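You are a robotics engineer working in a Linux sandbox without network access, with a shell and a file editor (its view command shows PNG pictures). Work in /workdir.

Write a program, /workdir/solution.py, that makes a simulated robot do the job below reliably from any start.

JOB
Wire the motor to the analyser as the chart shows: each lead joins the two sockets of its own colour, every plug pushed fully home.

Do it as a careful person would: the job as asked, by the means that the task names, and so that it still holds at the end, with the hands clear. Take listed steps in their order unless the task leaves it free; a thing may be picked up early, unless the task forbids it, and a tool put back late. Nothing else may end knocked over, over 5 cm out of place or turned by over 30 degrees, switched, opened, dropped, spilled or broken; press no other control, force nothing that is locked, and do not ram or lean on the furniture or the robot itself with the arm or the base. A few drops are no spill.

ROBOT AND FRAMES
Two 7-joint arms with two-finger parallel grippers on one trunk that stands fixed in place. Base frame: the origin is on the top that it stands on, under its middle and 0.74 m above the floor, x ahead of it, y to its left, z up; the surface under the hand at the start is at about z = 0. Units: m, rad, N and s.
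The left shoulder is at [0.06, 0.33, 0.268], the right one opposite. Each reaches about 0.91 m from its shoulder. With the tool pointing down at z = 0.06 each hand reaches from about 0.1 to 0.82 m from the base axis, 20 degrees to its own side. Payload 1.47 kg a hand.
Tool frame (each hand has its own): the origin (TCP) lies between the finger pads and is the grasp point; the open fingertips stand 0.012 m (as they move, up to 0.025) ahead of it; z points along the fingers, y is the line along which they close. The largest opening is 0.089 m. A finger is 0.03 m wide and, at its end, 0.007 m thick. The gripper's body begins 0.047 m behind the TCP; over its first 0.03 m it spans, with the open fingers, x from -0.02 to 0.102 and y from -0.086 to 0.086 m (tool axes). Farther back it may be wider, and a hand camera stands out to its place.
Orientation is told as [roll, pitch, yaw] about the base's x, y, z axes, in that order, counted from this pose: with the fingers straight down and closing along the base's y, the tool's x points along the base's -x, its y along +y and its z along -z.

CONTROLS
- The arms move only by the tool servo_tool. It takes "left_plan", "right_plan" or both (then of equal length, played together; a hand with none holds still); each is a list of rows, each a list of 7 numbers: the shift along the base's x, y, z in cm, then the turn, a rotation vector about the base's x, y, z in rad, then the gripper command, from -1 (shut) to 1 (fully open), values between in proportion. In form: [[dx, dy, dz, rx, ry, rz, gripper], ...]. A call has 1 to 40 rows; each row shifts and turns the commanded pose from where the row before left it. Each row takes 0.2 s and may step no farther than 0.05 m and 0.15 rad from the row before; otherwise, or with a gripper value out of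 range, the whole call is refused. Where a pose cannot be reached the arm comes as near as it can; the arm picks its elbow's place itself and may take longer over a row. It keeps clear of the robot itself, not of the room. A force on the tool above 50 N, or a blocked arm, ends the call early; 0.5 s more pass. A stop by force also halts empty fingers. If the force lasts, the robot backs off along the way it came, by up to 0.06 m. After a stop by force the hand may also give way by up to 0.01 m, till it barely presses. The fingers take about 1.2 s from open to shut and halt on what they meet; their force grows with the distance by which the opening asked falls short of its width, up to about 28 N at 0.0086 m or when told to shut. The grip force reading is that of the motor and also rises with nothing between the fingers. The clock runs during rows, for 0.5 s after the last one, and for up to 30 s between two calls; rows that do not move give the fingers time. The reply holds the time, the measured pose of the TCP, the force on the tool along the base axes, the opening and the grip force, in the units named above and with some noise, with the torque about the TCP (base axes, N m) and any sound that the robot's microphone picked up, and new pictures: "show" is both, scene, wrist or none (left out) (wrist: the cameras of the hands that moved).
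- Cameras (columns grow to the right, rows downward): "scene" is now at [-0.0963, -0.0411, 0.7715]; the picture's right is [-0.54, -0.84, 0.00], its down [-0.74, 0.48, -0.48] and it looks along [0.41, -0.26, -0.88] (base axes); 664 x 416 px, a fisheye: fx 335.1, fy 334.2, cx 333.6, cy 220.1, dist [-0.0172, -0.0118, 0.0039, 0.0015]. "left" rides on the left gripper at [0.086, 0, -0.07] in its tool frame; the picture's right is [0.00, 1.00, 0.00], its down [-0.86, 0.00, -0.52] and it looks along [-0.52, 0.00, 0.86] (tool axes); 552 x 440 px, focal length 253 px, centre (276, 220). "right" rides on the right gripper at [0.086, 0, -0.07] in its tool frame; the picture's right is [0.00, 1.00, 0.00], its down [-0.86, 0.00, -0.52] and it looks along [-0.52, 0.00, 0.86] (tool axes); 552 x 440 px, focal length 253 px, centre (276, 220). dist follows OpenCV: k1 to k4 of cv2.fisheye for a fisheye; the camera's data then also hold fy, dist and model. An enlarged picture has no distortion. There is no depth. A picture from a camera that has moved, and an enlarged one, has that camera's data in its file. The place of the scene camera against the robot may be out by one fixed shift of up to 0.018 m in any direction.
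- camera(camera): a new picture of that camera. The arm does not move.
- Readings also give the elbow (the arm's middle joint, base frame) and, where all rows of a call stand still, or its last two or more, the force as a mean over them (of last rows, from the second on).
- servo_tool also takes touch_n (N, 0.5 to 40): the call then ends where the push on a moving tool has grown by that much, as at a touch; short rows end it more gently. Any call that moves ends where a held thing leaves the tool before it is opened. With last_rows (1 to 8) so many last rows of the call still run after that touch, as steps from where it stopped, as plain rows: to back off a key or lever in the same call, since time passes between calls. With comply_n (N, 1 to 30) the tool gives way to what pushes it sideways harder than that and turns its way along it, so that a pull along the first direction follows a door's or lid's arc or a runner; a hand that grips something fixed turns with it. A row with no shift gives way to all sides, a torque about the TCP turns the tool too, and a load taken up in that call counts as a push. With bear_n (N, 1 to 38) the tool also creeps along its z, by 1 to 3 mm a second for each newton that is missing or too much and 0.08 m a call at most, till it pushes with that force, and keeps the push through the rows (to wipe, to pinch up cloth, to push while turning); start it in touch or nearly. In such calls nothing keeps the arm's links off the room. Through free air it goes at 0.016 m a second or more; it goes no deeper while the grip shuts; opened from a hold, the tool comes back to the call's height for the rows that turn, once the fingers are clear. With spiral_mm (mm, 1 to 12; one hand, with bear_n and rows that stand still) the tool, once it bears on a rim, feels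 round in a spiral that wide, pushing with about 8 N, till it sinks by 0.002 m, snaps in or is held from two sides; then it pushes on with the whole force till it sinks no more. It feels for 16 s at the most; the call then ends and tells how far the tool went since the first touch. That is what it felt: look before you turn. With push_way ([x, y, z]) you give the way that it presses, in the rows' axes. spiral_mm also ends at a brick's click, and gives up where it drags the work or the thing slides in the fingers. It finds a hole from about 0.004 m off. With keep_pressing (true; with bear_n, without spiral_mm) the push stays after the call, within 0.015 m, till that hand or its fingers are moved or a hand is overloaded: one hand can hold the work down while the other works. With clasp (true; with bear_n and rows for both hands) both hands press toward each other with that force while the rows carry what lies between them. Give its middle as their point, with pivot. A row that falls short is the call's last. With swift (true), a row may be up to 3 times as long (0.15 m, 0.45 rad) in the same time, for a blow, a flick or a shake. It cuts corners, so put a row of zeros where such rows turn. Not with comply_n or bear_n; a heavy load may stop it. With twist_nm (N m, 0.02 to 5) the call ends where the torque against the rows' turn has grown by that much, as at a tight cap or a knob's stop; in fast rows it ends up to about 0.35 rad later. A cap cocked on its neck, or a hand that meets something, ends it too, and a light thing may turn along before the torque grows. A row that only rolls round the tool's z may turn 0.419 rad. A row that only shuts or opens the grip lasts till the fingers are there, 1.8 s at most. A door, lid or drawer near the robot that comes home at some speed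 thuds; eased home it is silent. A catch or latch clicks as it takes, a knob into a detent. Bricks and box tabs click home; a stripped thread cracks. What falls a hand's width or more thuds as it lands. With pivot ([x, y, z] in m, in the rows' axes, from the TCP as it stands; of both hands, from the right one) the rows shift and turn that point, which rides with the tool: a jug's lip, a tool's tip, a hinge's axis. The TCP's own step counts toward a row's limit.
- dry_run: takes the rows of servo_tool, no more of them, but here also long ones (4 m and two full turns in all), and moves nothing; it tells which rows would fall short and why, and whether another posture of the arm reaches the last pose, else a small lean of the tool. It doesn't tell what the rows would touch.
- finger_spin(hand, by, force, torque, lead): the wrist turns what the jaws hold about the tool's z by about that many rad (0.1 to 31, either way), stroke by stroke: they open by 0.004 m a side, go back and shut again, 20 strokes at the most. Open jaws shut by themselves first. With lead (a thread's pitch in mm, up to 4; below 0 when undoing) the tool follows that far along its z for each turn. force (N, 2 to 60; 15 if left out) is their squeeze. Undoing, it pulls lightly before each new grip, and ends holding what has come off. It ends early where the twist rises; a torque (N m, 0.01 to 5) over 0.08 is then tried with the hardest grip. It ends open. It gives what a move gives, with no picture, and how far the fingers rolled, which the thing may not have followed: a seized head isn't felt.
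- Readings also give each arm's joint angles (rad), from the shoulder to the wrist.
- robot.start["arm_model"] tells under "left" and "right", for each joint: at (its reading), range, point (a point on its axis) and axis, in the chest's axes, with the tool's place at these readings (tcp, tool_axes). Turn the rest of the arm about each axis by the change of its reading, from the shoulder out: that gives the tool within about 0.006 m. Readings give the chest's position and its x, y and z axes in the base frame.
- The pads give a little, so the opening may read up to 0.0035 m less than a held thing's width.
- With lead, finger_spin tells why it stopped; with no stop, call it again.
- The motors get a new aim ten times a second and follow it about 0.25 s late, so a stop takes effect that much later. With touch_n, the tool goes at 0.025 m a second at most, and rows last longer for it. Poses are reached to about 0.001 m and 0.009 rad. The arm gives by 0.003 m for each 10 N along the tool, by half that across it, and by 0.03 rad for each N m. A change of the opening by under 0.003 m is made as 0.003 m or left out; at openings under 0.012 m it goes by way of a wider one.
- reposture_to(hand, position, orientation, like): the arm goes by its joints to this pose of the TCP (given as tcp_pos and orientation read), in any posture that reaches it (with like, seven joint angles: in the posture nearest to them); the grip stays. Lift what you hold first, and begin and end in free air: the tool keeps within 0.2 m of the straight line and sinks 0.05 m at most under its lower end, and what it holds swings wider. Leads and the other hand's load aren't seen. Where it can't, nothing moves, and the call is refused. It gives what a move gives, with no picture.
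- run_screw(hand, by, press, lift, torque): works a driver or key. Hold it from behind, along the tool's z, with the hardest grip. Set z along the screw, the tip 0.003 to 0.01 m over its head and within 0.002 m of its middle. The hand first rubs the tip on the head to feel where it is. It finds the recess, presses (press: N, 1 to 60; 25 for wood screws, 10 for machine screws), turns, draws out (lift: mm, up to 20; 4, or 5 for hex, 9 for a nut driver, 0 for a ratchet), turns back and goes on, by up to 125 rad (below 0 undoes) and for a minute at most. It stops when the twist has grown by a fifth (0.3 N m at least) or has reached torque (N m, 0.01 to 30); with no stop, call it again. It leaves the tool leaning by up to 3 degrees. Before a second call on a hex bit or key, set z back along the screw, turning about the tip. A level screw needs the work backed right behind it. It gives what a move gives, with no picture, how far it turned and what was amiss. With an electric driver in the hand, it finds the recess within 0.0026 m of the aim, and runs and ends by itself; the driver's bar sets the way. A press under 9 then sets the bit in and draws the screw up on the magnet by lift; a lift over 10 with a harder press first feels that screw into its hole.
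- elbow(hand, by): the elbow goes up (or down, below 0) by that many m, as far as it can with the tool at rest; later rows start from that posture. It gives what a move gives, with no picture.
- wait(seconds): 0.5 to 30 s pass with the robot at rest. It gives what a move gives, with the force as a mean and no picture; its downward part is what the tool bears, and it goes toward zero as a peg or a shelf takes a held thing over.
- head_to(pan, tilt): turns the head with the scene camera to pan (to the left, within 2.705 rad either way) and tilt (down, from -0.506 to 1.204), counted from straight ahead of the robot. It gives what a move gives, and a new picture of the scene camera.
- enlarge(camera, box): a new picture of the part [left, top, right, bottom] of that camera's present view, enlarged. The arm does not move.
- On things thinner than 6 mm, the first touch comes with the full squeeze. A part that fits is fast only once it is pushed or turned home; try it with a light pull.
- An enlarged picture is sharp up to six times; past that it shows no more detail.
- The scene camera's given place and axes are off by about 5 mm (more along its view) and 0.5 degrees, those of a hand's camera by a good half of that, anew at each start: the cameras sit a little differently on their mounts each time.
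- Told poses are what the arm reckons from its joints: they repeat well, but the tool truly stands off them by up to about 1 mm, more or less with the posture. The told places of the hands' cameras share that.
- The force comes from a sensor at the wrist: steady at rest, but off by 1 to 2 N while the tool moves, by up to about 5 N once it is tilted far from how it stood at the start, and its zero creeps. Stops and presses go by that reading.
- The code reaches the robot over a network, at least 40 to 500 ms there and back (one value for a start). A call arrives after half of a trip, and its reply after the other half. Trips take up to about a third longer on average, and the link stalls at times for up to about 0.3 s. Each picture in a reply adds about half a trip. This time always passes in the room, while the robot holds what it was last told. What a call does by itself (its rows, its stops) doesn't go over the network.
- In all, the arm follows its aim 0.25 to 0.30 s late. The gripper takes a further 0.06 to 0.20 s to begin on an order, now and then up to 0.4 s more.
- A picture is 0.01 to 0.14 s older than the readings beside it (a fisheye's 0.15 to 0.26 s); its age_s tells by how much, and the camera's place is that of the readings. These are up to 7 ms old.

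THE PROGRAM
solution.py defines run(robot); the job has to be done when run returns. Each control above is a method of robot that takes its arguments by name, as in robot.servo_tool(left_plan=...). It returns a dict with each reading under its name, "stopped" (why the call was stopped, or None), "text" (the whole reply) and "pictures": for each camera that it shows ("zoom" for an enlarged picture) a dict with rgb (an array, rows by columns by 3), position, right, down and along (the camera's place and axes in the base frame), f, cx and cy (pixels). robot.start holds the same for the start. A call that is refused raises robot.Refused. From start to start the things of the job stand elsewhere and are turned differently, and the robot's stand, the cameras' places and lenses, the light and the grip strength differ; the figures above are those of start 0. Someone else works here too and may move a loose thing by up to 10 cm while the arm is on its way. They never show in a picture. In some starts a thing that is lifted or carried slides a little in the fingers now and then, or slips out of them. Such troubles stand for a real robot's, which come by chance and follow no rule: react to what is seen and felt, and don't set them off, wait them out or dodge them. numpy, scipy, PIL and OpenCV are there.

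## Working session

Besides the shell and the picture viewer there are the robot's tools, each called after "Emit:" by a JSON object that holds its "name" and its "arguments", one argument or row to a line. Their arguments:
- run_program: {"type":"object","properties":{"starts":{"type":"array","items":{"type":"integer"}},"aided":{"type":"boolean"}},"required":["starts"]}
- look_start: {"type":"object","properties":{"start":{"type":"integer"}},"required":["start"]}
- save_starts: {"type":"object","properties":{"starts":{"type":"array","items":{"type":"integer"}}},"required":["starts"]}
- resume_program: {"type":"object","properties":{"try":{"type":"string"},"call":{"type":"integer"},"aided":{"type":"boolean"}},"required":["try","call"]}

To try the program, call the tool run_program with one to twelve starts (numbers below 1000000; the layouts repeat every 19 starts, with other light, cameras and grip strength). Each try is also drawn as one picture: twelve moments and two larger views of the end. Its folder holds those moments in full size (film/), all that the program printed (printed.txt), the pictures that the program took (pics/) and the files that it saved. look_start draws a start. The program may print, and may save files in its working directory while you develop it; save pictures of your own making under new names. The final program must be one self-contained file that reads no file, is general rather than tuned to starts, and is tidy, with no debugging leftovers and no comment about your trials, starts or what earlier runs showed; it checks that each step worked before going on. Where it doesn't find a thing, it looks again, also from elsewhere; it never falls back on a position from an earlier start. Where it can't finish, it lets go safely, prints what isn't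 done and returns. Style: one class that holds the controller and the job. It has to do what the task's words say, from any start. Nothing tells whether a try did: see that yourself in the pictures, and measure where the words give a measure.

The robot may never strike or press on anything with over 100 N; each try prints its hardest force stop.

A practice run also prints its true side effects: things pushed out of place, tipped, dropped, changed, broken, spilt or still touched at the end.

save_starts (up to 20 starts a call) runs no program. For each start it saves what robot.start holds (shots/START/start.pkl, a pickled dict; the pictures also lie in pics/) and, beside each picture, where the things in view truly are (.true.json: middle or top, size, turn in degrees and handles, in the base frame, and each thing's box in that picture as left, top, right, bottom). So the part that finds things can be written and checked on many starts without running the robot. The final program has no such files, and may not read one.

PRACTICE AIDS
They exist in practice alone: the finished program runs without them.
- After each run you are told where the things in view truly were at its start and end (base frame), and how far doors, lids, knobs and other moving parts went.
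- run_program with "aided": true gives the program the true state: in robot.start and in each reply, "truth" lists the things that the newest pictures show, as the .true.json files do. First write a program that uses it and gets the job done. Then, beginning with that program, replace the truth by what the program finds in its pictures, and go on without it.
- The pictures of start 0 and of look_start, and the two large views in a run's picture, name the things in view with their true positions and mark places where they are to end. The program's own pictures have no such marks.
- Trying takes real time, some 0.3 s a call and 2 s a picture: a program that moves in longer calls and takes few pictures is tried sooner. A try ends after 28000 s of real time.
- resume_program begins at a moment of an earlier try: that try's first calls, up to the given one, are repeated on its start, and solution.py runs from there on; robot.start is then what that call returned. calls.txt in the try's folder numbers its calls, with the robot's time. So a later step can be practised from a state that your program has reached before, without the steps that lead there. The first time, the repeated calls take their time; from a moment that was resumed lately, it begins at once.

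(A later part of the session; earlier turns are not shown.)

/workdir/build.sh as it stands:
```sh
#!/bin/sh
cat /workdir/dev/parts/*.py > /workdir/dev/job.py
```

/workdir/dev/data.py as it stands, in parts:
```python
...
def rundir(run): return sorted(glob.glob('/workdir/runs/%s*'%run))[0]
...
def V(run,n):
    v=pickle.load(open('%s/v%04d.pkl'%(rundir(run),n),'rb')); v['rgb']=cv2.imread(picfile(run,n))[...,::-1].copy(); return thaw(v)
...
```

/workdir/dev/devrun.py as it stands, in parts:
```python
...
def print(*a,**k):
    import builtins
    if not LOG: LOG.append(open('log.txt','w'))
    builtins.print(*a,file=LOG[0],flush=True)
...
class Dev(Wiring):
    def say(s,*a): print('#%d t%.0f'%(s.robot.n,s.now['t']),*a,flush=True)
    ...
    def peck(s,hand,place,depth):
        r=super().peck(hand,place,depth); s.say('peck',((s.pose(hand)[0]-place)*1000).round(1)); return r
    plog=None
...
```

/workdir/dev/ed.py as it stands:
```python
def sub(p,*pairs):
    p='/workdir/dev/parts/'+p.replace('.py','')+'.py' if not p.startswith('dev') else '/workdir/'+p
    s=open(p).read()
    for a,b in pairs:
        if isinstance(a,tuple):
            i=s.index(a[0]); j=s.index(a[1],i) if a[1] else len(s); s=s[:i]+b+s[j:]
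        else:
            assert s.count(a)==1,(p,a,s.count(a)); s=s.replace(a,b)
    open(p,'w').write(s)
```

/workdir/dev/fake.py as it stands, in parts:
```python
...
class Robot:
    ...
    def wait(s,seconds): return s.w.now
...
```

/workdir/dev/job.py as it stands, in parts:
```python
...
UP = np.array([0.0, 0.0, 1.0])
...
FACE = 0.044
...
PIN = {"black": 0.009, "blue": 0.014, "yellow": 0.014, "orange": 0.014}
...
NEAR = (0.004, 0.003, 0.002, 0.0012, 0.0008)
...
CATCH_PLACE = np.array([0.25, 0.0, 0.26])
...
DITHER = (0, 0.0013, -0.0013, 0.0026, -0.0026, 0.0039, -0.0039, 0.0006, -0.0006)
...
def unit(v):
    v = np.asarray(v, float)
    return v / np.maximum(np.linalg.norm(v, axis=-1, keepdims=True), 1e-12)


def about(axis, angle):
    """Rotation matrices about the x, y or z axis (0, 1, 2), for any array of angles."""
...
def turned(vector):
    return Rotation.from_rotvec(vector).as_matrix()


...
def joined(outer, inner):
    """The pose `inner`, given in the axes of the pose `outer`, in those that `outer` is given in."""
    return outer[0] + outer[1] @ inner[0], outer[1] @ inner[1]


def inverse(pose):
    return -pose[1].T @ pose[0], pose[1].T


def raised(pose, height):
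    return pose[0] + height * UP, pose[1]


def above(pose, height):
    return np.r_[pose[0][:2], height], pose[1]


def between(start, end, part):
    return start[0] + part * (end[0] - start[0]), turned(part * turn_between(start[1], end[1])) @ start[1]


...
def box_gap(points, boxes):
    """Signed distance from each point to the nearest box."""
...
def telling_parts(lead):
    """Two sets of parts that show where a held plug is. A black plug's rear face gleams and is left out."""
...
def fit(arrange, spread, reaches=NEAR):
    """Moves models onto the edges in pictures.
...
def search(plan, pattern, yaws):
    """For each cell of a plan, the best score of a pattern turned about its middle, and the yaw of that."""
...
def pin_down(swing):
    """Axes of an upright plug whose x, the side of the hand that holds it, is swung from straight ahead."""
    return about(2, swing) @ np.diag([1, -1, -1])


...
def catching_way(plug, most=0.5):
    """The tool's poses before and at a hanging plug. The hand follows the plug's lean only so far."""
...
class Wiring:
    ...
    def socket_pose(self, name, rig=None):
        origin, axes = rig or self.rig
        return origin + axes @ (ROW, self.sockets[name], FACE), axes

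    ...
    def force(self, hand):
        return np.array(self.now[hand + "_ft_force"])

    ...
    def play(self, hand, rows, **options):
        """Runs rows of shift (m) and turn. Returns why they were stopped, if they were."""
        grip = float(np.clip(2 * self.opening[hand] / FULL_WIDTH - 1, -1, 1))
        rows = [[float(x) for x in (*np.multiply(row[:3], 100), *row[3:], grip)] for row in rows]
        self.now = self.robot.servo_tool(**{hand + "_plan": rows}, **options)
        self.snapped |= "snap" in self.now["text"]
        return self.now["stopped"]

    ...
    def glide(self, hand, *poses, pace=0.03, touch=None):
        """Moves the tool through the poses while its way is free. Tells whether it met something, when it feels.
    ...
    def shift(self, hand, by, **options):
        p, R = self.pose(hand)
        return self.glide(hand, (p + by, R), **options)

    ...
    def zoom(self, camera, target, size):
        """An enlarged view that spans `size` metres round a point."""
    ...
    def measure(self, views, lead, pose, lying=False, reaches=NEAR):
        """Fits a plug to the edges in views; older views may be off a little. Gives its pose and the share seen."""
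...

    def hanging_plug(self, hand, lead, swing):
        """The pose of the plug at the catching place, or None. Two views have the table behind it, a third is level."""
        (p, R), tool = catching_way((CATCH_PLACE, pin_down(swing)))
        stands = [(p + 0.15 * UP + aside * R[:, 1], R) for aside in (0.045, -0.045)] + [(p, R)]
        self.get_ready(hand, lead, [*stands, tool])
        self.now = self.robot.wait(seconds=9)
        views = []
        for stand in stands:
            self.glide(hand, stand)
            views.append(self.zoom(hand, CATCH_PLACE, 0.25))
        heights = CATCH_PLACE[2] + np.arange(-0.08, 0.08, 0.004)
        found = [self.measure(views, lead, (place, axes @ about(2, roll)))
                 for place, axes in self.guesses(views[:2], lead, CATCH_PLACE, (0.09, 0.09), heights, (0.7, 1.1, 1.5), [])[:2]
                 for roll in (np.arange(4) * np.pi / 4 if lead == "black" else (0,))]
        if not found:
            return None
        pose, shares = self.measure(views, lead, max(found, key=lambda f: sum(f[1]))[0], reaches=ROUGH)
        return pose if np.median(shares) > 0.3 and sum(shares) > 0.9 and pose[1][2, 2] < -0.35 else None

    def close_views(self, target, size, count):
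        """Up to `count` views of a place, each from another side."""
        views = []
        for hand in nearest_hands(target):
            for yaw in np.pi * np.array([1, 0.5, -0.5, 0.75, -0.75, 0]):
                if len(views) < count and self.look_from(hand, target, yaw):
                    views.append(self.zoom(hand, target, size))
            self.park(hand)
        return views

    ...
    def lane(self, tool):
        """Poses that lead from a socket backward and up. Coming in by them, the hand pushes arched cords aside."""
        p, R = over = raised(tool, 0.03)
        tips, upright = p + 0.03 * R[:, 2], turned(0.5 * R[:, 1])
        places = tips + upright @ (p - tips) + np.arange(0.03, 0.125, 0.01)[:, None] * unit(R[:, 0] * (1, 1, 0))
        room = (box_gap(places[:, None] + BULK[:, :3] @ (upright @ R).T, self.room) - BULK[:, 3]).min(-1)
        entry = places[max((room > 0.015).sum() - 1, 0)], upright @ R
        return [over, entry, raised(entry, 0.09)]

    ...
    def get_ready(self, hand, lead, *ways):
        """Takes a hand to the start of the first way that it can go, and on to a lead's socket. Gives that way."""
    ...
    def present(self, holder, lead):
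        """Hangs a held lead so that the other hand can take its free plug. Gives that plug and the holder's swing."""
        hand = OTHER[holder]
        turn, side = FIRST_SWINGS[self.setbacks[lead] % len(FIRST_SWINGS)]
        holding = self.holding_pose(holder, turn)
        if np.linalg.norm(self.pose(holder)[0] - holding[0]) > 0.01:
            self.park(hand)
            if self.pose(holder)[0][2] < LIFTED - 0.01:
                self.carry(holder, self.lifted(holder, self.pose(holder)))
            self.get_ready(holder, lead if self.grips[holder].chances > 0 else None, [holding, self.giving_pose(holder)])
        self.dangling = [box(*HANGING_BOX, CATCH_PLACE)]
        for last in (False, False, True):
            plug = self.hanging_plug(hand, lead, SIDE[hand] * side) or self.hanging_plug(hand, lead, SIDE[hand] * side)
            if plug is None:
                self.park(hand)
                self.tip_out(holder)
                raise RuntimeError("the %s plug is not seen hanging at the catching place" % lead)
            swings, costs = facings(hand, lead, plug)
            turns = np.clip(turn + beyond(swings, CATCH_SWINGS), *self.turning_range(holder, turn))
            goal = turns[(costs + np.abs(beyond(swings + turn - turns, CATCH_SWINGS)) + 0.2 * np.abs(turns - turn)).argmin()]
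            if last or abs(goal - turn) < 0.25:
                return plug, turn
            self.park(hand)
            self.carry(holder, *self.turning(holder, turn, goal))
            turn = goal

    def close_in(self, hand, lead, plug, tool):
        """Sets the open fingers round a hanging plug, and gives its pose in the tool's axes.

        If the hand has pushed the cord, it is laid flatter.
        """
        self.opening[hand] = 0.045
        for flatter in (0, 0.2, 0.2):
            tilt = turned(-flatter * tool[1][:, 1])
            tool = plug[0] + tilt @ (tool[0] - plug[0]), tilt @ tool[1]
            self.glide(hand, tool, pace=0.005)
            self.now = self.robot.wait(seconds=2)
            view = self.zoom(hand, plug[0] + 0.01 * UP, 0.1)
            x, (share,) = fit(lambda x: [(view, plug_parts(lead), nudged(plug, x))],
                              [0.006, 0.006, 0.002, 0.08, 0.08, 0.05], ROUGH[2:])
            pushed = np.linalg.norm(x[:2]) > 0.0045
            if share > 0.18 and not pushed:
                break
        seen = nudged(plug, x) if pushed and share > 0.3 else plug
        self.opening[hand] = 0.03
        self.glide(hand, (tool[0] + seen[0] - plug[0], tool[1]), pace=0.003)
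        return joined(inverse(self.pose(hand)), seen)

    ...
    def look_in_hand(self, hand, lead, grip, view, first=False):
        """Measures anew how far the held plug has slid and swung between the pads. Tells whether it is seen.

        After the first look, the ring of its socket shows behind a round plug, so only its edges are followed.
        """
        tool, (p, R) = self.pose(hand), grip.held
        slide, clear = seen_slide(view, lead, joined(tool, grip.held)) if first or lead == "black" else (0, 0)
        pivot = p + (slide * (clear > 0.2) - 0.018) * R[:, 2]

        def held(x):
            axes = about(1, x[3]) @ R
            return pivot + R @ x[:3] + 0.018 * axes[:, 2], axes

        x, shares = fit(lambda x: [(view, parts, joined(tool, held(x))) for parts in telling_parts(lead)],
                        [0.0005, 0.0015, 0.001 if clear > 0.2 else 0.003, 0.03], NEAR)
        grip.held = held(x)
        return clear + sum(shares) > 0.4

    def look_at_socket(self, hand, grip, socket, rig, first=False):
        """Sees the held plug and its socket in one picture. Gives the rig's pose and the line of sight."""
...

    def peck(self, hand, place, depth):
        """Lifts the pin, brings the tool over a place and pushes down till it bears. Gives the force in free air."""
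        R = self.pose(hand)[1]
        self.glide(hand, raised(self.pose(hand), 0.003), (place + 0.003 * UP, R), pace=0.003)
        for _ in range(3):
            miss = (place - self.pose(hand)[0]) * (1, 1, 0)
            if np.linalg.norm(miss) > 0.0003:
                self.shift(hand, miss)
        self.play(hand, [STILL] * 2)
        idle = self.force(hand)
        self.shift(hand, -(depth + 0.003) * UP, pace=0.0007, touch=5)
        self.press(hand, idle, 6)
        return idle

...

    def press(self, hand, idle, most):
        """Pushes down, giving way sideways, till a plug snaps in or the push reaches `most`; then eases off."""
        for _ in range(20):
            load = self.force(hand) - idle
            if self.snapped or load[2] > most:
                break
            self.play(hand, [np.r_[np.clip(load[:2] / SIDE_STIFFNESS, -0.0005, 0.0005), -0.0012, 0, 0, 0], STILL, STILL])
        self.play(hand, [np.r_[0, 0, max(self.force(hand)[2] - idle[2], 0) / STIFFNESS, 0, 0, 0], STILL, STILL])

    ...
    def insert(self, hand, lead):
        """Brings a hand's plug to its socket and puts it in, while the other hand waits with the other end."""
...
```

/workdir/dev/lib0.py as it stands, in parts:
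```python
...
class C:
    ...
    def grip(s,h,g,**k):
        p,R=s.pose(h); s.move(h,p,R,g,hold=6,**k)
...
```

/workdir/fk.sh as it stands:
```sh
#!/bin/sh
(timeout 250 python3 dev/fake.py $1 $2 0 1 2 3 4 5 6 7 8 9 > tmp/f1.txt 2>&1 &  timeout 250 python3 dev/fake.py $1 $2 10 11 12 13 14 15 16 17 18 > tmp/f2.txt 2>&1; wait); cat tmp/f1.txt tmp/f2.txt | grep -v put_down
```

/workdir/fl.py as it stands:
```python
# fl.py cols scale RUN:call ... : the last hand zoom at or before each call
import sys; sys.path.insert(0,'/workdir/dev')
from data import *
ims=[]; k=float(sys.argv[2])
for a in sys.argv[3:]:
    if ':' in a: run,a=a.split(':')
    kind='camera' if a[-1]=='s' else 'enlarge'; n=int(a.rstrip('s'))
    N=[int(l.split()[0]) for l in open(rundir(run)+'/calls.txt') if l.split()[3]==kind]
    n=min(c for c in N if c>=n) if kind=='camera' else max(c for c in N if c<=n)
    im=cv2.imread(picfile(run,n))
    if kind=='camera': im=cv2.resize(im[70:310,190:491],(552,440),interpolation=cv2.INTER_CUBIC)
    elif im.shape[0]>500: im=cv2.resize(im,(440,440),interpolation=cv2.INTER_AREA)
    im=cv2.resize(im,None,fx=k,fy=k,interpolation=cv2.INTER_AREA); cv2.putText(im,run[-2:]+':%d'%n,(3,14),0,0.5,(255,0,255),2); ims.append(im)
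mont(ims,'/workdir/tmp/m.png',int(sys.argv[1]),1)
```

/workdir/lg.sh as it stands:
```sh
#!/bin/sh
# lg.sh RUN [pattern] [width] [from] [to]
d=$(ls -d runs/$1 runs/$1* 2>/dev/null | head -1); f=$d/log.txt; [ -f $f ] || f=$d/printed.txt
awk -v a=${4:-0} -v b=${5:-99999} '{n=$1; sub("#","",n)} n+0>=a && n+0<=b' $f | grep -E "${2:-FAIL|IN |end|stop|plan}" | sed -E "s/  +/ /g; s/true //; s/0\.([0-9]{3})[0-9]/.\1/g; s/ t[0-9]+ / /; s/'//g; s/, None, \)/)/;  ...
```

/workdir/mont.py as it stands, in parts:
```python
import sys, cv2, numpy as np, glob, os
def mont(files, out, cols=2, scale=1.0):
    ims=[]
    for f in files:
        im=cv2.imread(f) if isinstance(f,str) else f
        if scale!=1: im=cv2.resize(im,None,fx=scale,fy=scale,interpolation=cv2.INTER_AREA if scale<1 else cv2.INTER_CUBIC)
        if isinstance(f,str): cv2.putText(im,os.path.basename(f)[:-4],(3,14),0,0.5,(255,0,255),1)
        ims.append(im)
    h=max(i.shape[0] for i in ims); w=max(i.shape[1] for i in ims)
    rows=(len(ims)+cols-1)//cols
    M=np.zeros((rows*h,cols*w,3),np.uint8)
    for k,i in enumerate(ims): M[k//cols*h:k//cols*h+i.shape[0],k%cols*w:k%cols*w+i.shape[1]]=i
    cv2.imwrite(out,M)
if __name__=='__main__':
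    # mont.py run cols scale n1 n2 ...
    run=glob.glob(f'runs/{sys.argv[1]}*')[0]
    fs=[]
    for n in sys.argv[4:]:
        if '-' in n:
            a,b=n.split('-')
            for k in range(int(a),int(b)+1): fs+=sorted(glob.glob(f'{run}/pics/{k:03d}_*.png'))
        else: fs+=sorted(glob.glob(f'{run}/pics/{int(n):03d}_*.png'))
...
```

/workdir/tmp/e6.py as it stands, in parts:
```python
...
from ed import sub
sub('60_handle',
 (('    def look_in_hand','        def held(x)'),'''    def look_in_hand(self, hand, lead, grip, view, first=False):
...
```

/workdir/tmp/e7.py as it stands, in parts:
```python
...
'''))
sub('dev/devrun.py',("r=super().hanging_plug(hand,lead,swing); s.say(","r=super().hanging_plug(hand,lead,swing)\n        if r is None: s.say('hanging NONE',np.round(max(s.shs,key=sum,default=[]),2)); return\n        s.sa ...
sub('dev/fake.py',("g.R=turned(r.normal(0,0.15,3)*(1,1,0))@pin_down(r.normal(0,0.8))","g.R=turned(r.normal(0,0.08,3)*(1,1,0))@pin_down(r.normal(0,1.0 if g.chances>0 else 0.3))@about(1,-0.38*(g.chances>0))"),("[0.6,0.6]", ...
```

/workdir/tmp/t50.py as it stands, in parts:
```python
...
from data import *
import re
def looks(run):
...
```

View /workdir/tmp/m.png

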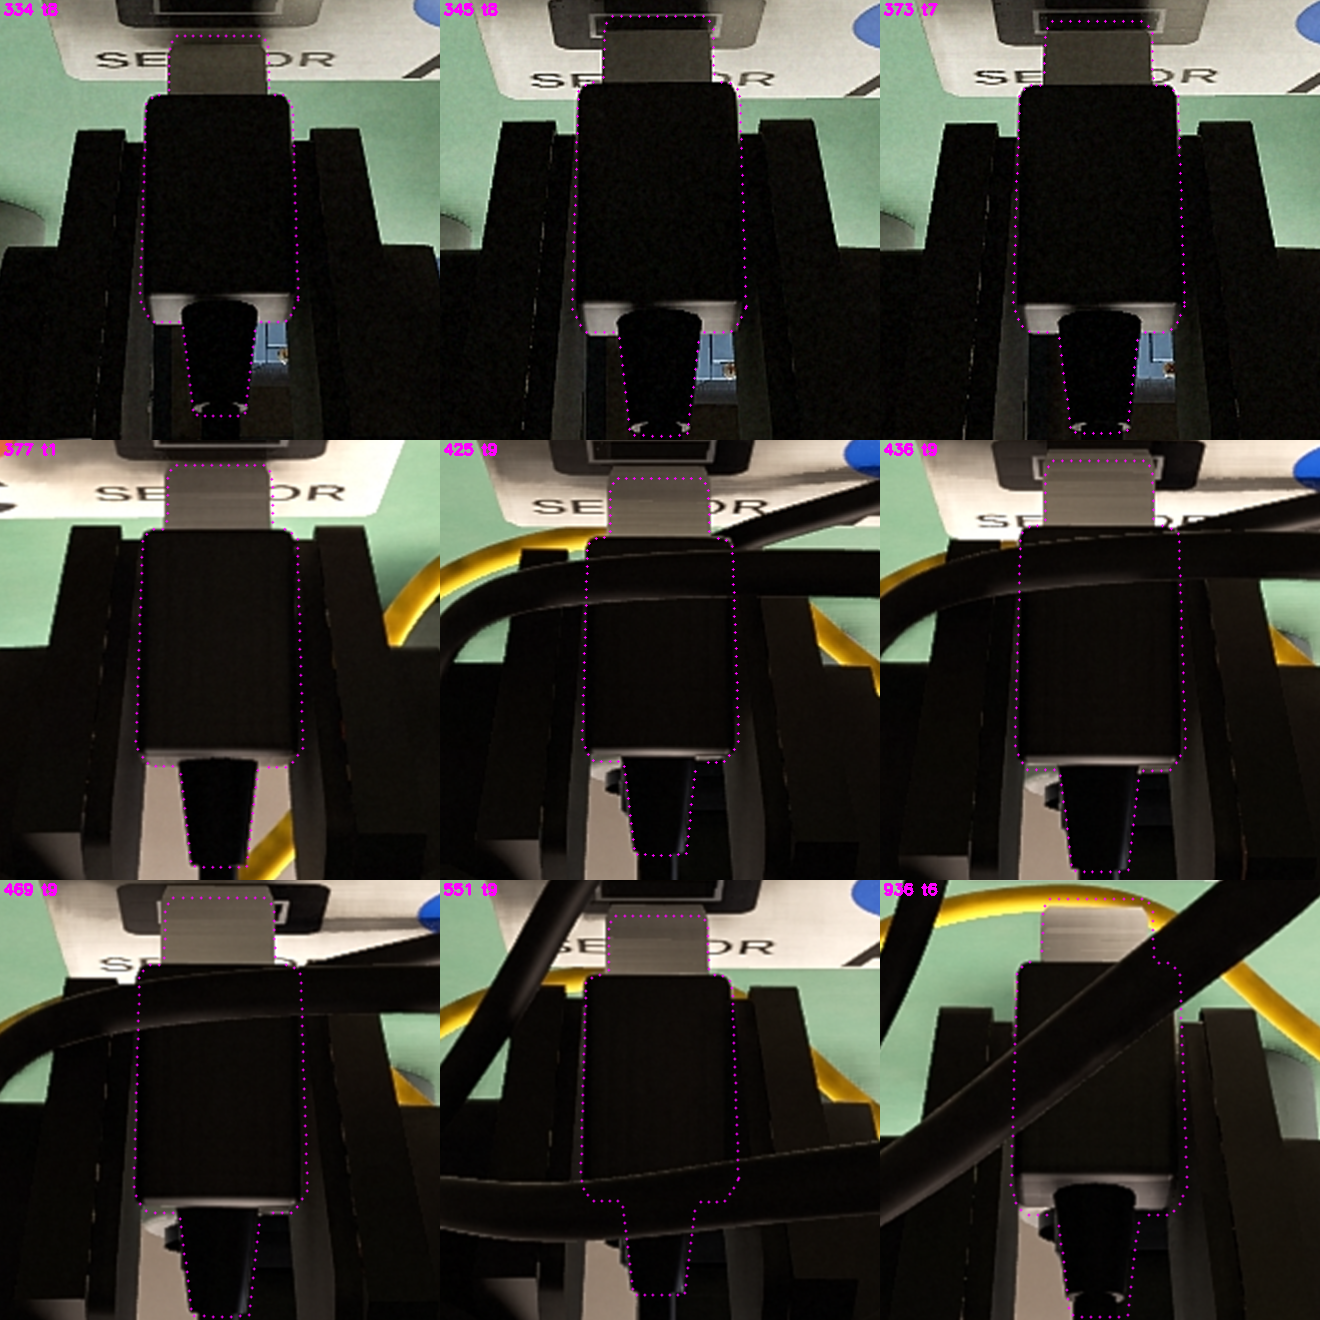

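```bash
cd /workdir; cat > tmp/t51.py <<'E'
import sys; sys.path.insert(0,'/workdir/dev'); sys.path.insert(0,'/workdir/tmp')
from data import *
from t50 import looks
import re
def cases():
    for run in ['047_start57','047_start59','047_start61','047_start62','048_start57','048_start59','048_start61','048_start62']:
        leads=[(int(l.split()[0][1:]),l.split()[3]) for l in open(rundir(run)+'/log.txt') if len(l.split())>3 and l.split()[2]=='==']
        last=-99;k=0
        for n,held,t in looks(run):
            k=k+1 if n-last<19 else 0; last=n
            if k<2: yield run,n,[l for m,l in leads if m<=n][-1],held,t,k
def est(v,lead,held,sp,parts=None,reaches=NEAR,slidesp=0.002):
    tool=(v['tcp'],v['mount']); p,R=held; pivot=p-0.018*R[:,2]
    def h(x):
        a=about(1,x[3])@R; return pivot+R@x[:3]+0.018*a[:,2],a
    x,sh=fit(lambda x:[(v,q,joined(tool,h(x))) for q in (parts or telling_parts(lead))],[0.0005,0.0015,slidesp,sp],reaches)
    return np.degrees(x[3]),sh
if __name__=='__main__':
    rows=[]
    for run,n,lead,held,t,k in cases():
        v=V(run,n); rows.append((lead,k,t,[est(v,lead,held,sp)[0] for sp in (0.06,0.12,0.25)],run[1:3]+run[-2:]+':%d'%n))
    for blk in (1,0):
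      for k in (0,1):
        R=[r for r in rows if (r[0]=='black')==blk and r[1]==k]; a=np.array([r[3] for r in R if r[2]<=2])
        print('black' if blk else 'round',k,len(a),'mean',a.mean(0).round(1),'sd',a.std(0).round(1),'max',np.abs(a).max(0).round(1))
        print('   ',' '.join('%s t%d %s'%(r[4],r[2],np.round(r[3]).astype(int)) for r in R if r[2]>3))
E
python3 tmp/t51.py
```

```text
black 0 11 mean [0.4 0.3 0.1] sd [1.1 2.  2.9] max [1.9 4.6 8. ]
    4857:572 t6 [-1  6  7] 4859:322 t7 [-4 -6 -6] 4859:517 t4 [-1 -2 -3] 4862:414 t8 [0 0 1] 4862:542 t9 [ 3  9 10] 4862:739 t11 [ -3 -11 -12] 4862:936 t6 [-5 -6 -6]
black 1 12 mean [0.8 1.3 1.4] sd [1.2 1.8 2. ] max [2.9 4.2 4.7]
    4857:583 t7 [ 3  9 10] 4859:334 t8 [-5 -8 -8] 4862:425 t9 [ 0 10 10] 4862:551 t9 [ 0  9 10] 4862:749 t12 [ 0 14 15] 4862:946 t6 [-4 -5 -6]
round 0 55 mean [0.2 0.2 0.4] sd [0.5 0.9 1.2] max [1.6 2.9 4.6]
    4857:819 t4 [2 4 4] 4859:941 t9 [1 2 3] 4862:1389 t9 [3 6 7]
round 1 38 mean [0.2 0.6 2.2] sd [0.5 1.1 4. ] max [ 1.2  3.8 16.5]
    4857:830 t4 [1 2 3] 4859:952 t8 [1 4 5] 4862:1400 t9 [1 6 8]
```

```bash
cd /workdir; ./lg.sh 048_start61 "." 170 255 330; sed -n '/^30[3-7] /p' runs/048_start61/joints.txt | cut -c1-260; ./lg.sh 048_start59 "." 170 788 862; ./lg.sh 048_start62 "." 170 1205 1240; python3 fl.py 3 0.8 048_start59:815 819 820s 048_start62:1221 1225 1229 1233 1237s 048_start61:307s
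```

```text
#257 HANDED right
#258 == black
#269 hanging [-9. 14. -0.] tilt20 to38 x36 [0.51 0.61 0.66] | err [ 0.2 3. -1.8] yaw219 tilt71
#270 turning 0.00 -> 0.40
#281 hanging [-35. 0. 1.] tilt21 to66 x60 [0.57 0.61 0.6 ] | err [ 0.3 2. -1.1] yaw245 tilt71
#293 close [-6.1 -3.1 0.7] [0.7] flat0.40 | err [ 0.6 3. -0.5] yaw243 tilt72
#298 CAUGHT right w.017 [-18.7 0.0 28.4] b41.7 | err [-0.7 2.4 -1.9] yaw-75 tilt79
#299 == black
#307 FAIL the arm fell short [advance, insert, together, carry, glide]
#309 == black
#311 FAIL the arm fell short [advance, insert, together, carry, glide]
#313 == black
#325 HANDED right
#326 == black
303 servo_tool [[0.021, -0.637, 0.332, 1.894, 0.569, 1.702, 2.0], [0.2792, 0.0736, 0.4844], [0.1, -0.6, -0.8], 0.0168, [2.745, -1.164, -1.11, 1.895, 2.334, -1.337, -0.501], [0.2931, -0.0179, 0.2861], [0.3, -0.1, -0.2], 0.0168]
304 servo_tool [[0.021, -0.637, 0.332, 1.894, 0.569, 1.702, 2.0], [0.2792, 0.0736, 0.4844], [0.1, -0.7, -0.7], 0.0168, [2.862, -1.114, -1.276, 1.628, 2.407, -1.487, -0.986], [0.3331, -0.0255, 0.2832], [0.2, -0.3, 0.0], 0.0172]
305 servo_tool [[0.019, -0.681, 0.33, 2.063, 0.597, 1.583, 1.927], [0.2934, 0.0778, 0.441], [-0.1, -0.7, -0.4], 0.0168, [2.862, -1.114, -1.276, 1.628, 2.407, -1.487, -0.986], [0.3331, -0.0254, 0.2833], [0.2, -0.2, 0.0], 0.0172]
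306 servo_tool [[0.019, -0.679, 0.33, 2.061, 0.595, 1.583, 1.927], [0.2937, 0.0777, 0.4411], [0.1, -0.9, -0.3], 0.0168, [3.03, -1.065, -1.47, 1.342, 2.419, -1.653, -1.463], [0.3735, -0.0328, 0.2785], [-0.4, 0.1, -0.3], 0.0172]
307 servo_tool [[0.019, -0.679, 0.33, 2.061, 0.595, 1.583, 1.927], [0.2937, 0.0777, 0.4412], [-0.1, -0.8, -0.3], 0.0168, [3.058, -1.011, -1.569, 1.29, 2.473, -1.651, -1.587], [0.3805, -0.0353, 0.2781], [0.2, -0.2, -0.1], 0.0172]
#788 == blue
#802 HANDED right
#803 == blue
#814 hanging NONE [0.1 0.19 0.01]
#823 hanging NONE [0.27 0.27 0. ]
#833 TIPPED left [ .003 -.335 -.942]
#834 FAIL the blue plug is not seen hanging at the catching place [advance, catch, present]
#836 == blue
#848 hanging [-3. 4. -5.] tilt17 to-26 x165 [0.89 0.92 0.88] | err [-0. 0.1 -0.3] yaw160 tilt73
#849 turning -0.60 -> -0.35
#860 hanging [ 0. 9. -4.] tilt19 to-10 x174 [0.93 0.79 0.89] | err [-0.1 0.6 0.3] yaw176 tilt72
#1210 PICKED orange [3.14 0. 0.03] [(left, .012)]
#1211 == orange
#1225 hanging [ 1. -4. -18.] tilt4 to88 x145 [0.45 0.53 0.13] | err [ -8.1 18.5 -14.2] yaw-63 tilt87
#1234 close [0. 0. 0.] [0.19] flat0.20 | err [ -8.1 18.5 -14.2] yaw-63 tilt87
#1237 FAIL the orange plug is caught askew [advance, catch]
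#1239 == orange
```

View /workdir/tmp/m.png

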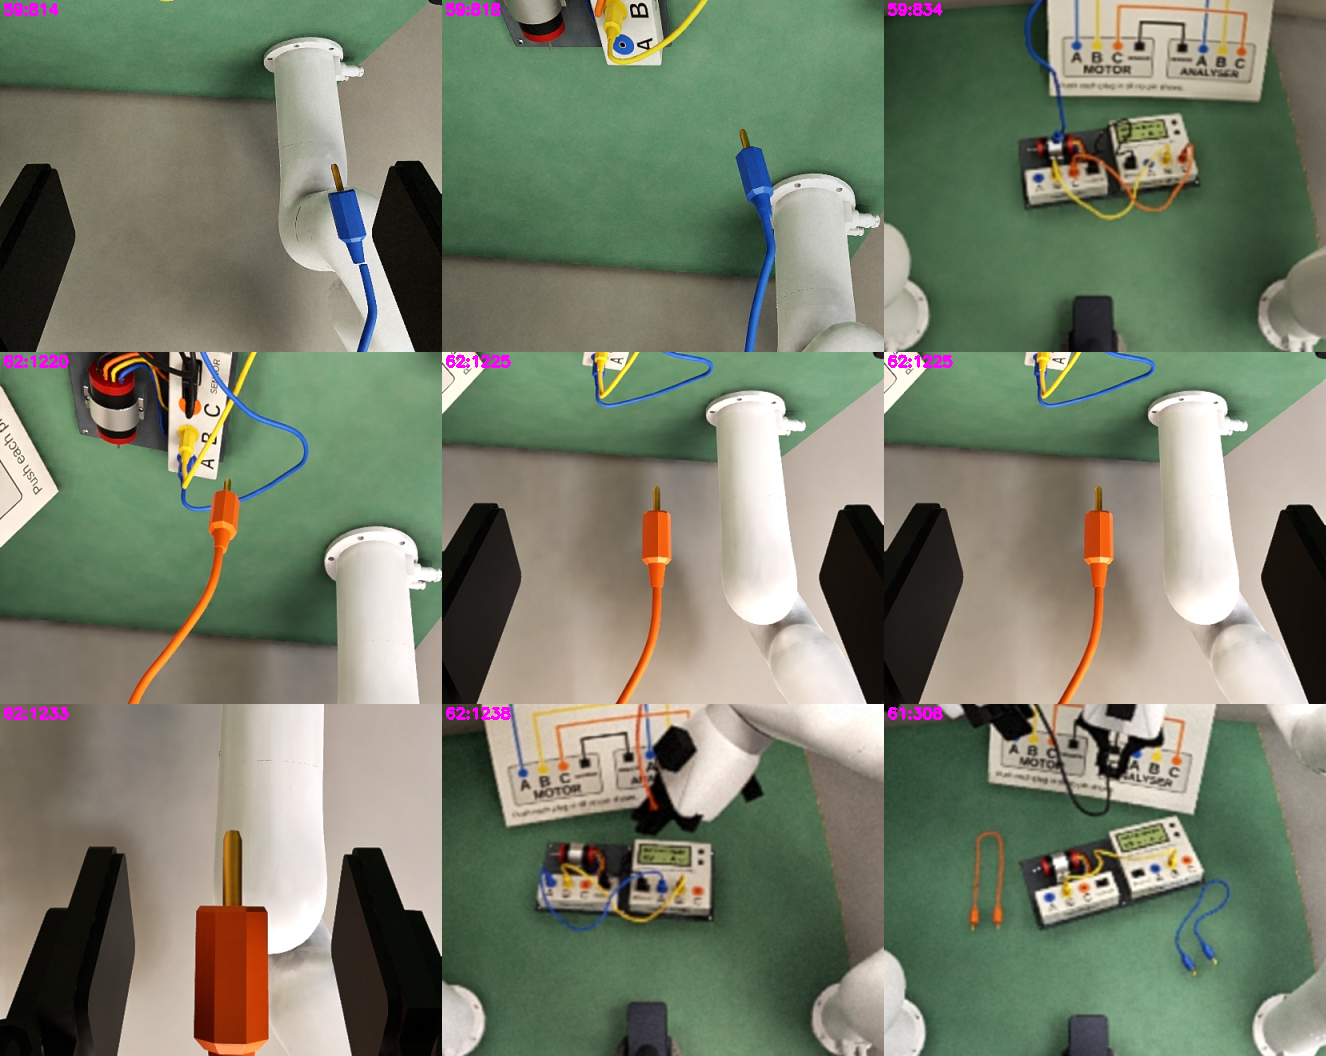

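```bash
cd /workdir; cat > tmp/t52.py <<'E'
import sys; sys.path.insert(0,'/workdir/dev')
from data import *
import re
out=[]
for f in sorted(glob.glob('runs/04[0-9]*/log.txt')):
    for l in open(f):
        m=re.search(r'^#(\d+) t\d+ hanging \[.*\] tilt.*\[(.*?)\] \| err \[(.*?)\]',l)
        if m:
            sh=np.array(m[2].split(),float); e=np.linalg.norm(np.array(m[3].split(),float))
            if sh.min()<0.4 or e>5.5: print(f[6:16],m[1],sh,'%.1f'%e)
            out.append(e)
print(len(out))
def zooms(run,n): return [int(l.split()[0]) for l in open(rundir(run)+'/calls.txt') if l.split()[3]=='enlarge' and int(l.split()[0])<=n][-3:]
ims=[]
for run,n,lead in (('048_start59',814,'blue'),('048_start59',823,'blue'),('048_start62',1225,'orange')):
    for k in zooms(run,n):
        v=V(run,k); T=[t for t in v['truth'] if t['name'].startswith(lead) and 'plug' in t['name']]
        print(run,k,[np.round(np.array(t['centre'])-CATCH_PLACE,4) for t in T]); ims.append(cv2.resize(v['rgb'][...,::-1],None,fx=0.7,fy=0.7))
mont(ims,'tmp/m.png',3,1)
E
python3 tmp/t52.py
```

```text
47_start57 104 [0.46 0.71 0.36] 3.7
47_start57 308 [0.66 0.75 0.26] 9.2
47_start57 1178 [0.82 0.8  0.35] 2.3
48_start57 47 [0.79 0.71 0.36] 2.4
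48_start57 239 [0.65 0.77 0.37] 4.4
48_start61 232 [0.62 0.65 0.53] 5.5
48_start62 1225 [0.45 0.53 0.13] 24.7
106
048_start59 809 [array([-0.015,  0.075,  0.009]), array([0.001, 0.056, 0.287])]
048_start59 811 [array([-0.052,  0.019,  0.009]), array([0.001, 0.056, 0.287])]
048_start59 814 [array([-0.057, -0.031,  0.018]), array([0.001, 0.056, 0.287])]
048_start59 818 [array([-0.041, -0.042,  0.019]), array([0.001, 0.056, 0.287])]
048_start59 820 [array([-0.013, -0.025,  0.014]), array([0.001, 0.056, 0.287])]
048_start59 823 [array([-0.008, -0.002,  0.009]), array([0.001, 0.056, 0.287])]
048_start62 1220 [array([-0.001,  0.05 ,  0.319]), array([ 0.002, -0.019,  0.006])]
048_start62 1222 [array([-0.001,  0.05 ,  0.319]), array([ 0.009, -0.023,  0.006])]
048_start62 1225 [array([-0.001,  0.05 ,  0.319]), array([ 0.009, -0.023,  0.006])]
```

View /workdir/tmp/m.png

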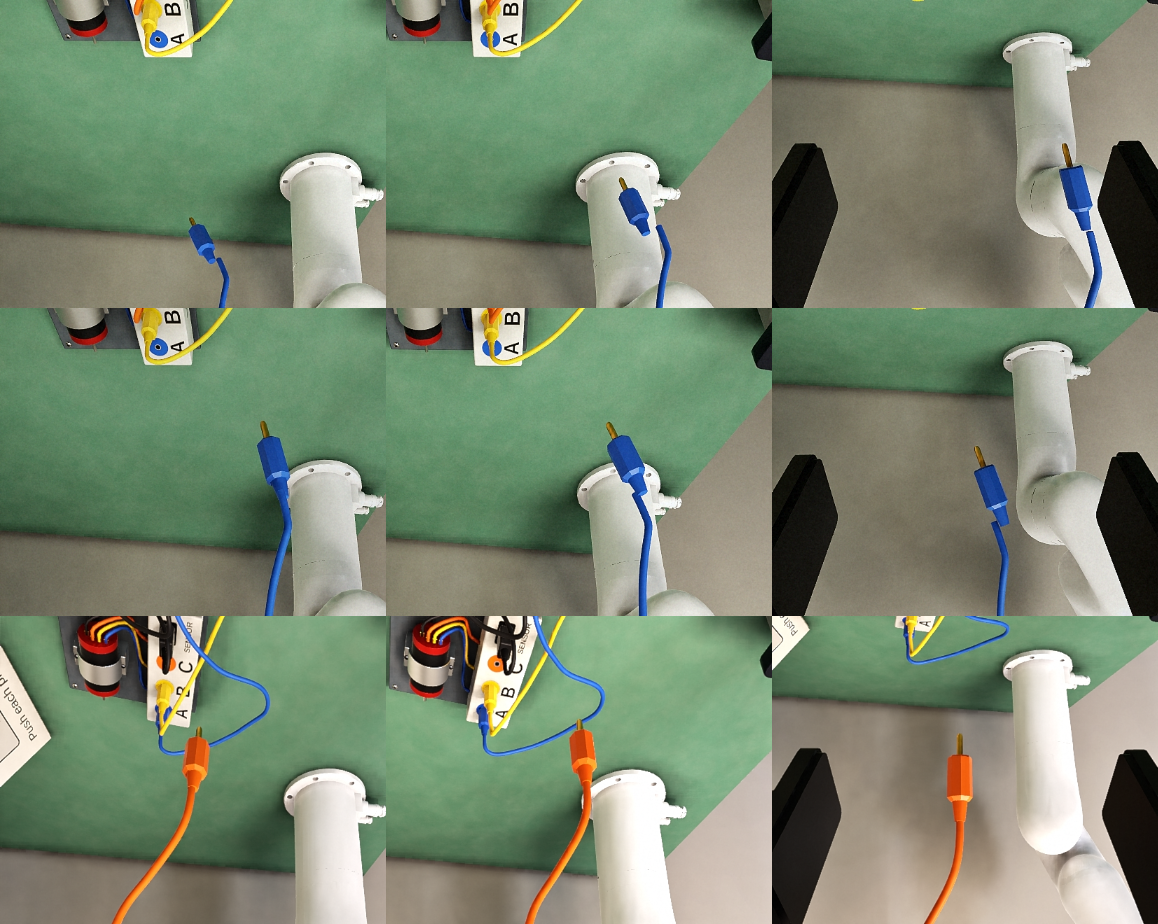

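```bash
cd /workdir; python3 - <<'E'
import sys; sys.path.insert(0,'dev')
from ed import sub
sub('50_find',(("    def hanging_plug(","    def close_views("),'''    def hanging_plug(self, hand, lead, swing):
        """The pose of the plug at the catching place once it hangs still, or None.

        Two of the views have the table behind it, the third is level.
        """
        (p, R), tool = catching_way((CATCH_PLACE, pin_down(swing)))
        stands = [(p + 0.15 * UP + aside * R[:, 1], R) for aside in (0.045, -0.045)] + [(p, R)]
        heights = CATCH_PLACE[2] + np.arange(-0.08, 0.08, 0.004)
        for seconds, least in ((10, 0.3), (20, 0.3), (30, 0.0)):
            self.get_ready(hand, lead, [*stands, tool])
            self.now = self.robot.wait(seconds=seconds)
            views = []
            for stand in stands:
                self.glide(hand, stand)
                views.append(self.zoom(hand, CATCH_PLACE, 0.25))
            guesses = self.guesses(views[:2], lead, CATCH_PLACE, (0.09, 0.09), heights, (0.7, 1.1, 1.5), [])
            found = [self.measure(views, lead, (place, axes @ about(2, roll))) for place, axes in guesses[:2]
                     for roll in (np.arange(4) * np.pi / 4 if lead == "black" else (0,))]
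            if found:
                pose, shares = self.measure(views, lead, max(found, key=lambda f: sum(f[1]))[0], reaches=ROUGH)
                if min(shares) >= least and np.median(shares) > 0.3 and sum(shares) > 0.9 and pose[1][2, 2] < -0.35:
                    return pose
        return None

'''))
sub('58_lead',("plug = self.hanging_plug(hand, lead, SIDE[hand] * side) or self.hanging_plug(hand, lead, SIDE[hand] * side)","plug = self.hanging_plug(hand, lead, SIDE[hand] * side)"),
("""            tilt = turned(-flatter * tool[1][:, 1])
            tool = plug[0] + tilt @ (tool[0] - plug[0]), tilt @ tool[1]
""","""            tool = pitched(tool, -flatter, plug[0] - 0.016 * plug[1][:, 2])
"""))
sub('10_geometry',("def between(",'''def pitched(pose, angle, pivot):
    """A pose turned about the line through a pivot that runs along its own y."""
    turn = turned(angle * pose[1][:, 1])
    return pivot + turn @ (pose[0] - pivot), turn @ pose[1]


def between('''))
sub('55_plan',("""        p, R = over = raised(tool, 0.03)
        tips, upright = p + 0.03 * R[:, 2], turned(0.5 * R[:, 1])
        places = tips + upright @ (p - tips) + np.arange(0.03, 0.125, 0.01)[:, None] * unit(R[:, 0] * (1, 1, 0))
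        room = (box_gap(places[:, None] + BULK[:, :3] @ (upright @ R).T, self.room) - BULK[:, 3]).min(-1)
        entry = places[max((room > 0.015).sum() - 1, 0)], upright @ R
""","""        over = raised(tool, 0.03)
        p, R = pitched(over, 0.5, over[0] + 0.03 * over[1][:, 2])
        places = p + np.arange(0.03, 0.125, 0.01)[:, None] * unit(tool[1][:, 0] * (1, 1, 0))
        room = (box_gap(places[:, None] + BULK[:, :3] @ R.T, self.room) - BULK[:, 3]).min(-1)
        entry = places[max((room > 0.015).sum() - 1, 0)], R
"""))
sub('60_handle',("0.001 if clear > 0.2 else 0.003, 0.03]","0.001 if clear > 0.2 else 0.003, 0.12]"),
(("    def peck(","    def press("),'''    def peck(self, hand, tool, depth):
        """Lifts the pin, brings the tool over a pose and pushes down till it bears. Gives the force in free air."""
        self.glide(hand, above(self.pose(hand), tool[0][2] + 0.003), raised(tool, 0.003), pace=0.003)
        for _ in range(3):
            miss = (tool[0] - self.pose(hand)[0]) * (1, 1, 0)
            if np.linalg.norm(miss) > 0.0003:
                self.shift(hand, miss)
        self.play(hand, [STILL] * 2)
        idle = self.force(hand)
        self.shift(hand, -(depth + 0.003) * UP, pace=0.0007, touch=5)
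        self.press(hand, idle, 6)
        return idle

    def enter(self, hand, grip, socket, seat):
        """Stands the pin on the face beside its hole, sees the way from there, and feels for the hole.

        A pin that sticks at the hole's mouth is rocked about its tip. Gives the force in free air.
        """
        lead, rig, self.snapped = socket[0], self.rig, False
        place = joined(inverse(rig), seat)

        def tool_at(gap, across=0.0):
            return joined(joined(rig, (place[0] + (across, 0, PIN[lead] + gap), place[1])), inverse(grip.held))

        def tip(tool):
            p, R = joined(tool, grip.held)
            return p + PIN[lead] * R[:, 2]

        def depth():
            return tip(bearing)[2] - tip(self.pose(hand))[2]

        if self.glide(hand, tool_at(0.016), pace=0.005, touch=8):
            raise RuntimeError("something lies over the %s socket of the %s" % socket)
        rig, _ = self.look_at_socket(hand, grip, socket, rig, first=True)
        self.glide(hand, tool_at(0.012, -0.01), tool_at(0.004, -0.01), pace=0.003)
        self.peck(hand, tool_at(0.002, -0.01), 0.004)
        bearing = self.pose(hand)
        for across in DITHER:
            rig, sight = self.look_at_socket(hand, grip, socket, rig)
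            hole, height = self.socket_pose(socket, rig)[0], tip(bearing)[2]
            if abs(height - FACE) > 0.0045:
                raise RuntimeError("the pin does not meet the rig's face")
            mouth = hole + sight * (height - hole[2]) / sight[2] + across * rig[1][:, 0]
            p, R = tool_at(0)
            aim = p + mouth - tip((p, R)), R
            idle = self.peck(hand, aim, PIN[lead] - 0.003)
            for rock in (0, 0.11, -0.22):
                if 0.0008 + 0.0004 * bool(rock) < depth() < 0.003:
                    self.glide(hand, pitched(self.pose(hand), rock, mouth), pace=0.003)
                    self.press(hand, idle, 13)
            if depth() > 0.0025:
                self.look_in_hand(hand, lead, grip, self.zoom(hand, hole + 0.02 * UP, 0.12))
                if self.snapped or self.has_sunk():
                    return idle
            self.glide(hand, above(self.pose(hand), aim[0][2] + 0.001), pace=0.003)
        raise RuntimeError("the %s plug does not find its socket" % lead)

'''))
E
```

```text
(no output)
```

```bash
cd /workdir; python3 - <<'E'
import sys; sys.path.insert(0,'dev')
from ed import sub
sub('60_handle',(("        def tip(tool):","    def press("),'''        def tip(tool=None):
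            p, R = joined(tool or self.pose(hand), grip.held)
            return p + PIN[lead] * R[:, 2]

        if self.glide(hand, tool_at(0.016), pace=0.005, touch=8):
            raise RuntimeError("something lies over the %s socket of the %s" % socket)
        rig, _ = self.look_at_socket(hand, grip, socket, rig, first=True)
        self.glide(hand, tool_at(0.012, -0.01), pace=0.003)
        for across in DITHER:
            self.peck(hand, tool_at(0.002, -0.01), 0.004)
            rig, sight = self.look_at_socket(hand, grip, socket, rig)
            hole, face = self.socket_pose(socket, rig)[0], tip()[2]
            if abs(face - FACE) > 0.0045:
                raise RuntimeError("the pin does not meet the rig's face")
            mouth = hole + sight * (face - hole[2]) / sight[2] + across * rig[1][:, 0]
            p, R = tool_at(0)
            idle = self.peck(hand, (p + mouth - tip((p, R)), R), PIN[lead] - 0.003)
            if face - tip()[2] > 0.0008:
                self.press(hand, idle, 13)
            for rock in (0.11, -0.22):
                if 0.0012 < face - tip()[2] < 0.003 and not self.snapped:
                    self.glide(hand, pitched(self.pose(hand), rock, mouth), pace=0.003)
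                    self.press(hand, idle, 13)
            if face - tip()[2] > 0.0025:
                self.look_in_hand(hand, lead, grip, self.zoom(hand, hole + 0.02 * UP, 0.12))
                if self.snapped or face - tip()[2] > 0.002:
                    return idle
        raise RuntimeError("the %s plug does not find its socket" % lead)

'''))
sub('dev/devrun.py',("r=super().peck(hand,place,depth); s.say('peck',((s.pose(hand)[0]-place)*1000).round(1)); return r","r=super().peck(hand,place,depth); s.say('peck',((s.pose(hand)[0]-place[0])*1000).round(1)); return r"))
E
./build.sh; timeout 280 ./fk.sh 1 0 | grep -B1 "^  " | head -30; ./lg.sh 048_start62 "==" 100 340 760;  ./lg.sh 048_start59 "==" 100 290 470
```

```text
3 in 6 calls 401 far 0.298 big 1.3 15s
     6 yel:the left hand has no posture[catch get_ready]
--
17 in 8 calls 380 far 0.303 big 2.0 8s
     1 bla:the black plug is caught ask[catch]
18 in 8 calls 471 far 0.297 big 2.0 10s
     1 bla:the black plug is caught ask[catch]
     2 bla:the arm's way is not free[insert] l chart7:31@0.7
#347 == black
#407 == black
#537 == black
#648 == black
#662 == black
#682 == black
#722 == black
#304 == black
#456 == black
```

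```bash
cd /workdir; cat > solution.py <<'E'
import sys; sys.path.insert(0,'/workdir/dev'); import devrun
def run(robot): devrun.go(robot,resume=('048_start62',407),lead='black',setbacks=2,plugs=4)
E
cat dev/fake.py
```

```text
"Kinematic stand-in for the robot, to test the planning offline."
import sys,traceback; sys.path.insert(0,'/workdir/dev')
from off import *
class Robot:
    Refused=KeyError
    def __init__(s,w): s.w=w; s.n=0; s.far=0; s.big=0
    def note(s):
        w=s.w
        if all(w.grips.values()):
            a,b=(joined(w.pose(h),w.grips[h].held) for h in HANDS); s.far=max(s.far,np.linalg.norm(a[0]-0.034*a[1][:,2]-b[0]+0.034*b[1][:,2]))
        for h,g in w.grips.items():
            if g and w.lead and (w.lead,BLOCK[OTHER[h]]) in w.plugged:
                a=joined(w.pose(h),g.held); s.far=max(s.far,np.linalg.norm(a[0]-0.034*a[1][:,2]-w.socket_pose((w.lead,BLOCK[OTHER[h]]))[0]-0.034*UP))
    def servo_tool(s,left_plan=None,right_plan=None,**o):
        w=s.w; s.n+=1
        for h,rows in zip(HANDS,(left_plan,right_plan)):
            for r in rows or []:
                p,R=w.pose(h); q=w.follow(h,w.joints(h),p+np.array(r[:3])/100,turned(r[3:6])@R); put(w,h,np.clip(q,*w.limits[h].T)); s.note()
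                w.now[h+'_width']=max((r[6]+1)/2*FULL_WIDTH,0.017 if w.lead=='black' else 0.013)
        w.now['stopped']=None; w.now['text']=''; return w.now
    def reposture_to(s,hand,position,orientation,like):
        s.big=max(s.big,np.abs(np.array(like)-s.w.joints(hand))[:6].max()); put(s.w,hand,like); s.n+=1; s.note(); s.w.now['stopped']=None; return s.w.now
    def wait(s,seconds): return s.w.now
RANGES=[]; FS=1
class Fake(Wiring):
    lead=None
    def zoom(s,*a): return None
    def spot(s,views,lead,guess): return guess
    def search_for(s,lead): pass
    def guesses(s,*a): return [(CATCH_PLACE,np.eye(3))]
    def measure(s,*a,**k):
        h=[h for h in HANDS if s.grips[h]][0]; tool=s.pose(h); g=s.grips[h]
        if not hasattr(g,'off'):
            r=s.rnd; g.off=r.normal(0,0.02,3)*(1,1,0.3)+UP*0.035*(r.random()<0.3); g.R=turned(r.normal(0,0.08 if r.random()<0.7 else 0.3,3)*(1,1,0))@pin_down(r.normal(0,2.0 if g.chances>0 else 0.3))@about(1,-0.38*(g.chances>0))
        Z=about(2,heading(tool[1][:,0]))
        return (free_end(tool,g.held)+Z@g.off,Z@g.R),[0.6,0.6,0.6]
    def turning_range(s,*a): r=super().turning_range(*a); RANGES.append(r); return r
    def close_in(s,hand,lead,plug,tool): return joined(inverse(s.pose(hand)),plug)
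    def let_go(s,hand):
        super().let_go(hand); g=s.grips[OTHER[hand]]
        if g: g.__dict__.pop('off',0)
    def enter(s,hand,grip,socket,seat): s.glide(hand,joined(seat,inverse(grip.held)))
    def push_home(s,hand,grip,*a):
        if s.rnd.random()<s.flaky: grip.chances=0; raise RuntimeError('FLAKE')
    def advance(s,lead): s.lead=lead; super().advance(lead)
    def attempt(s,step,*a):
        try: step(*a); return True
        except RuntimeError as e:
            s.fails.append('%s:%s[%s]%s'%(s.lead[:3],str(e)[:28],' '.join(f.name for f in traceback.extract_tb(e.__traceback__) if 'job.py' in f.filename and f.name not in('advance','glide','carry')),s.__dict__.pop('why',''))); return False
    def glide(s,hand,*poses,**o):
        try: return super().glide(hand,*poses,**o)
        except RuntimeError as e: s.why=' '+hand[0]+' '+whyway(s,hand,s.joints(hand),[s.pose(hand),*poses]); raise
def fake(s,seed=0,flaky=0):
    w=setup(s); del w.travel; w.__class__=Fake; w.robot=Robot(w); w.rnd=np.random.default_rng(seed*100+s); w.fails=[]; w.flaky=flaky; w.now['stopped']=None
    return w
if __name__=='__main__':
    seed=int(sys.argv[1]); flaky=float(sys.argv[2])
    for s in map(int,sys.argv[3:]):
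        w=fake(s,seed,flaky); t=time.time()
        for lead in (LEADS[::-1] if seed%2 else LEADS):
            for k in range(3):
                if w.open_sockets(lead) and w.setbacks[lead]<6:
                    for h in HANDS: w.attempt(w.park,h)
                    job.MOST_SETBACKS=6; w.wire(lead)
            w.loose[lead]=[]
        print(s,'in',len(w.plugged),'calls',w.robot.n,'far %.3f big %.1f'%(w.robot.far,w.robot.big),'%.0fs'%(time.time()-t))
        for f in dict.fromkeys(w.fails):
            if 'FLAKE' not in f: print('    ',w.fails.count(f),f,flush=True)
```

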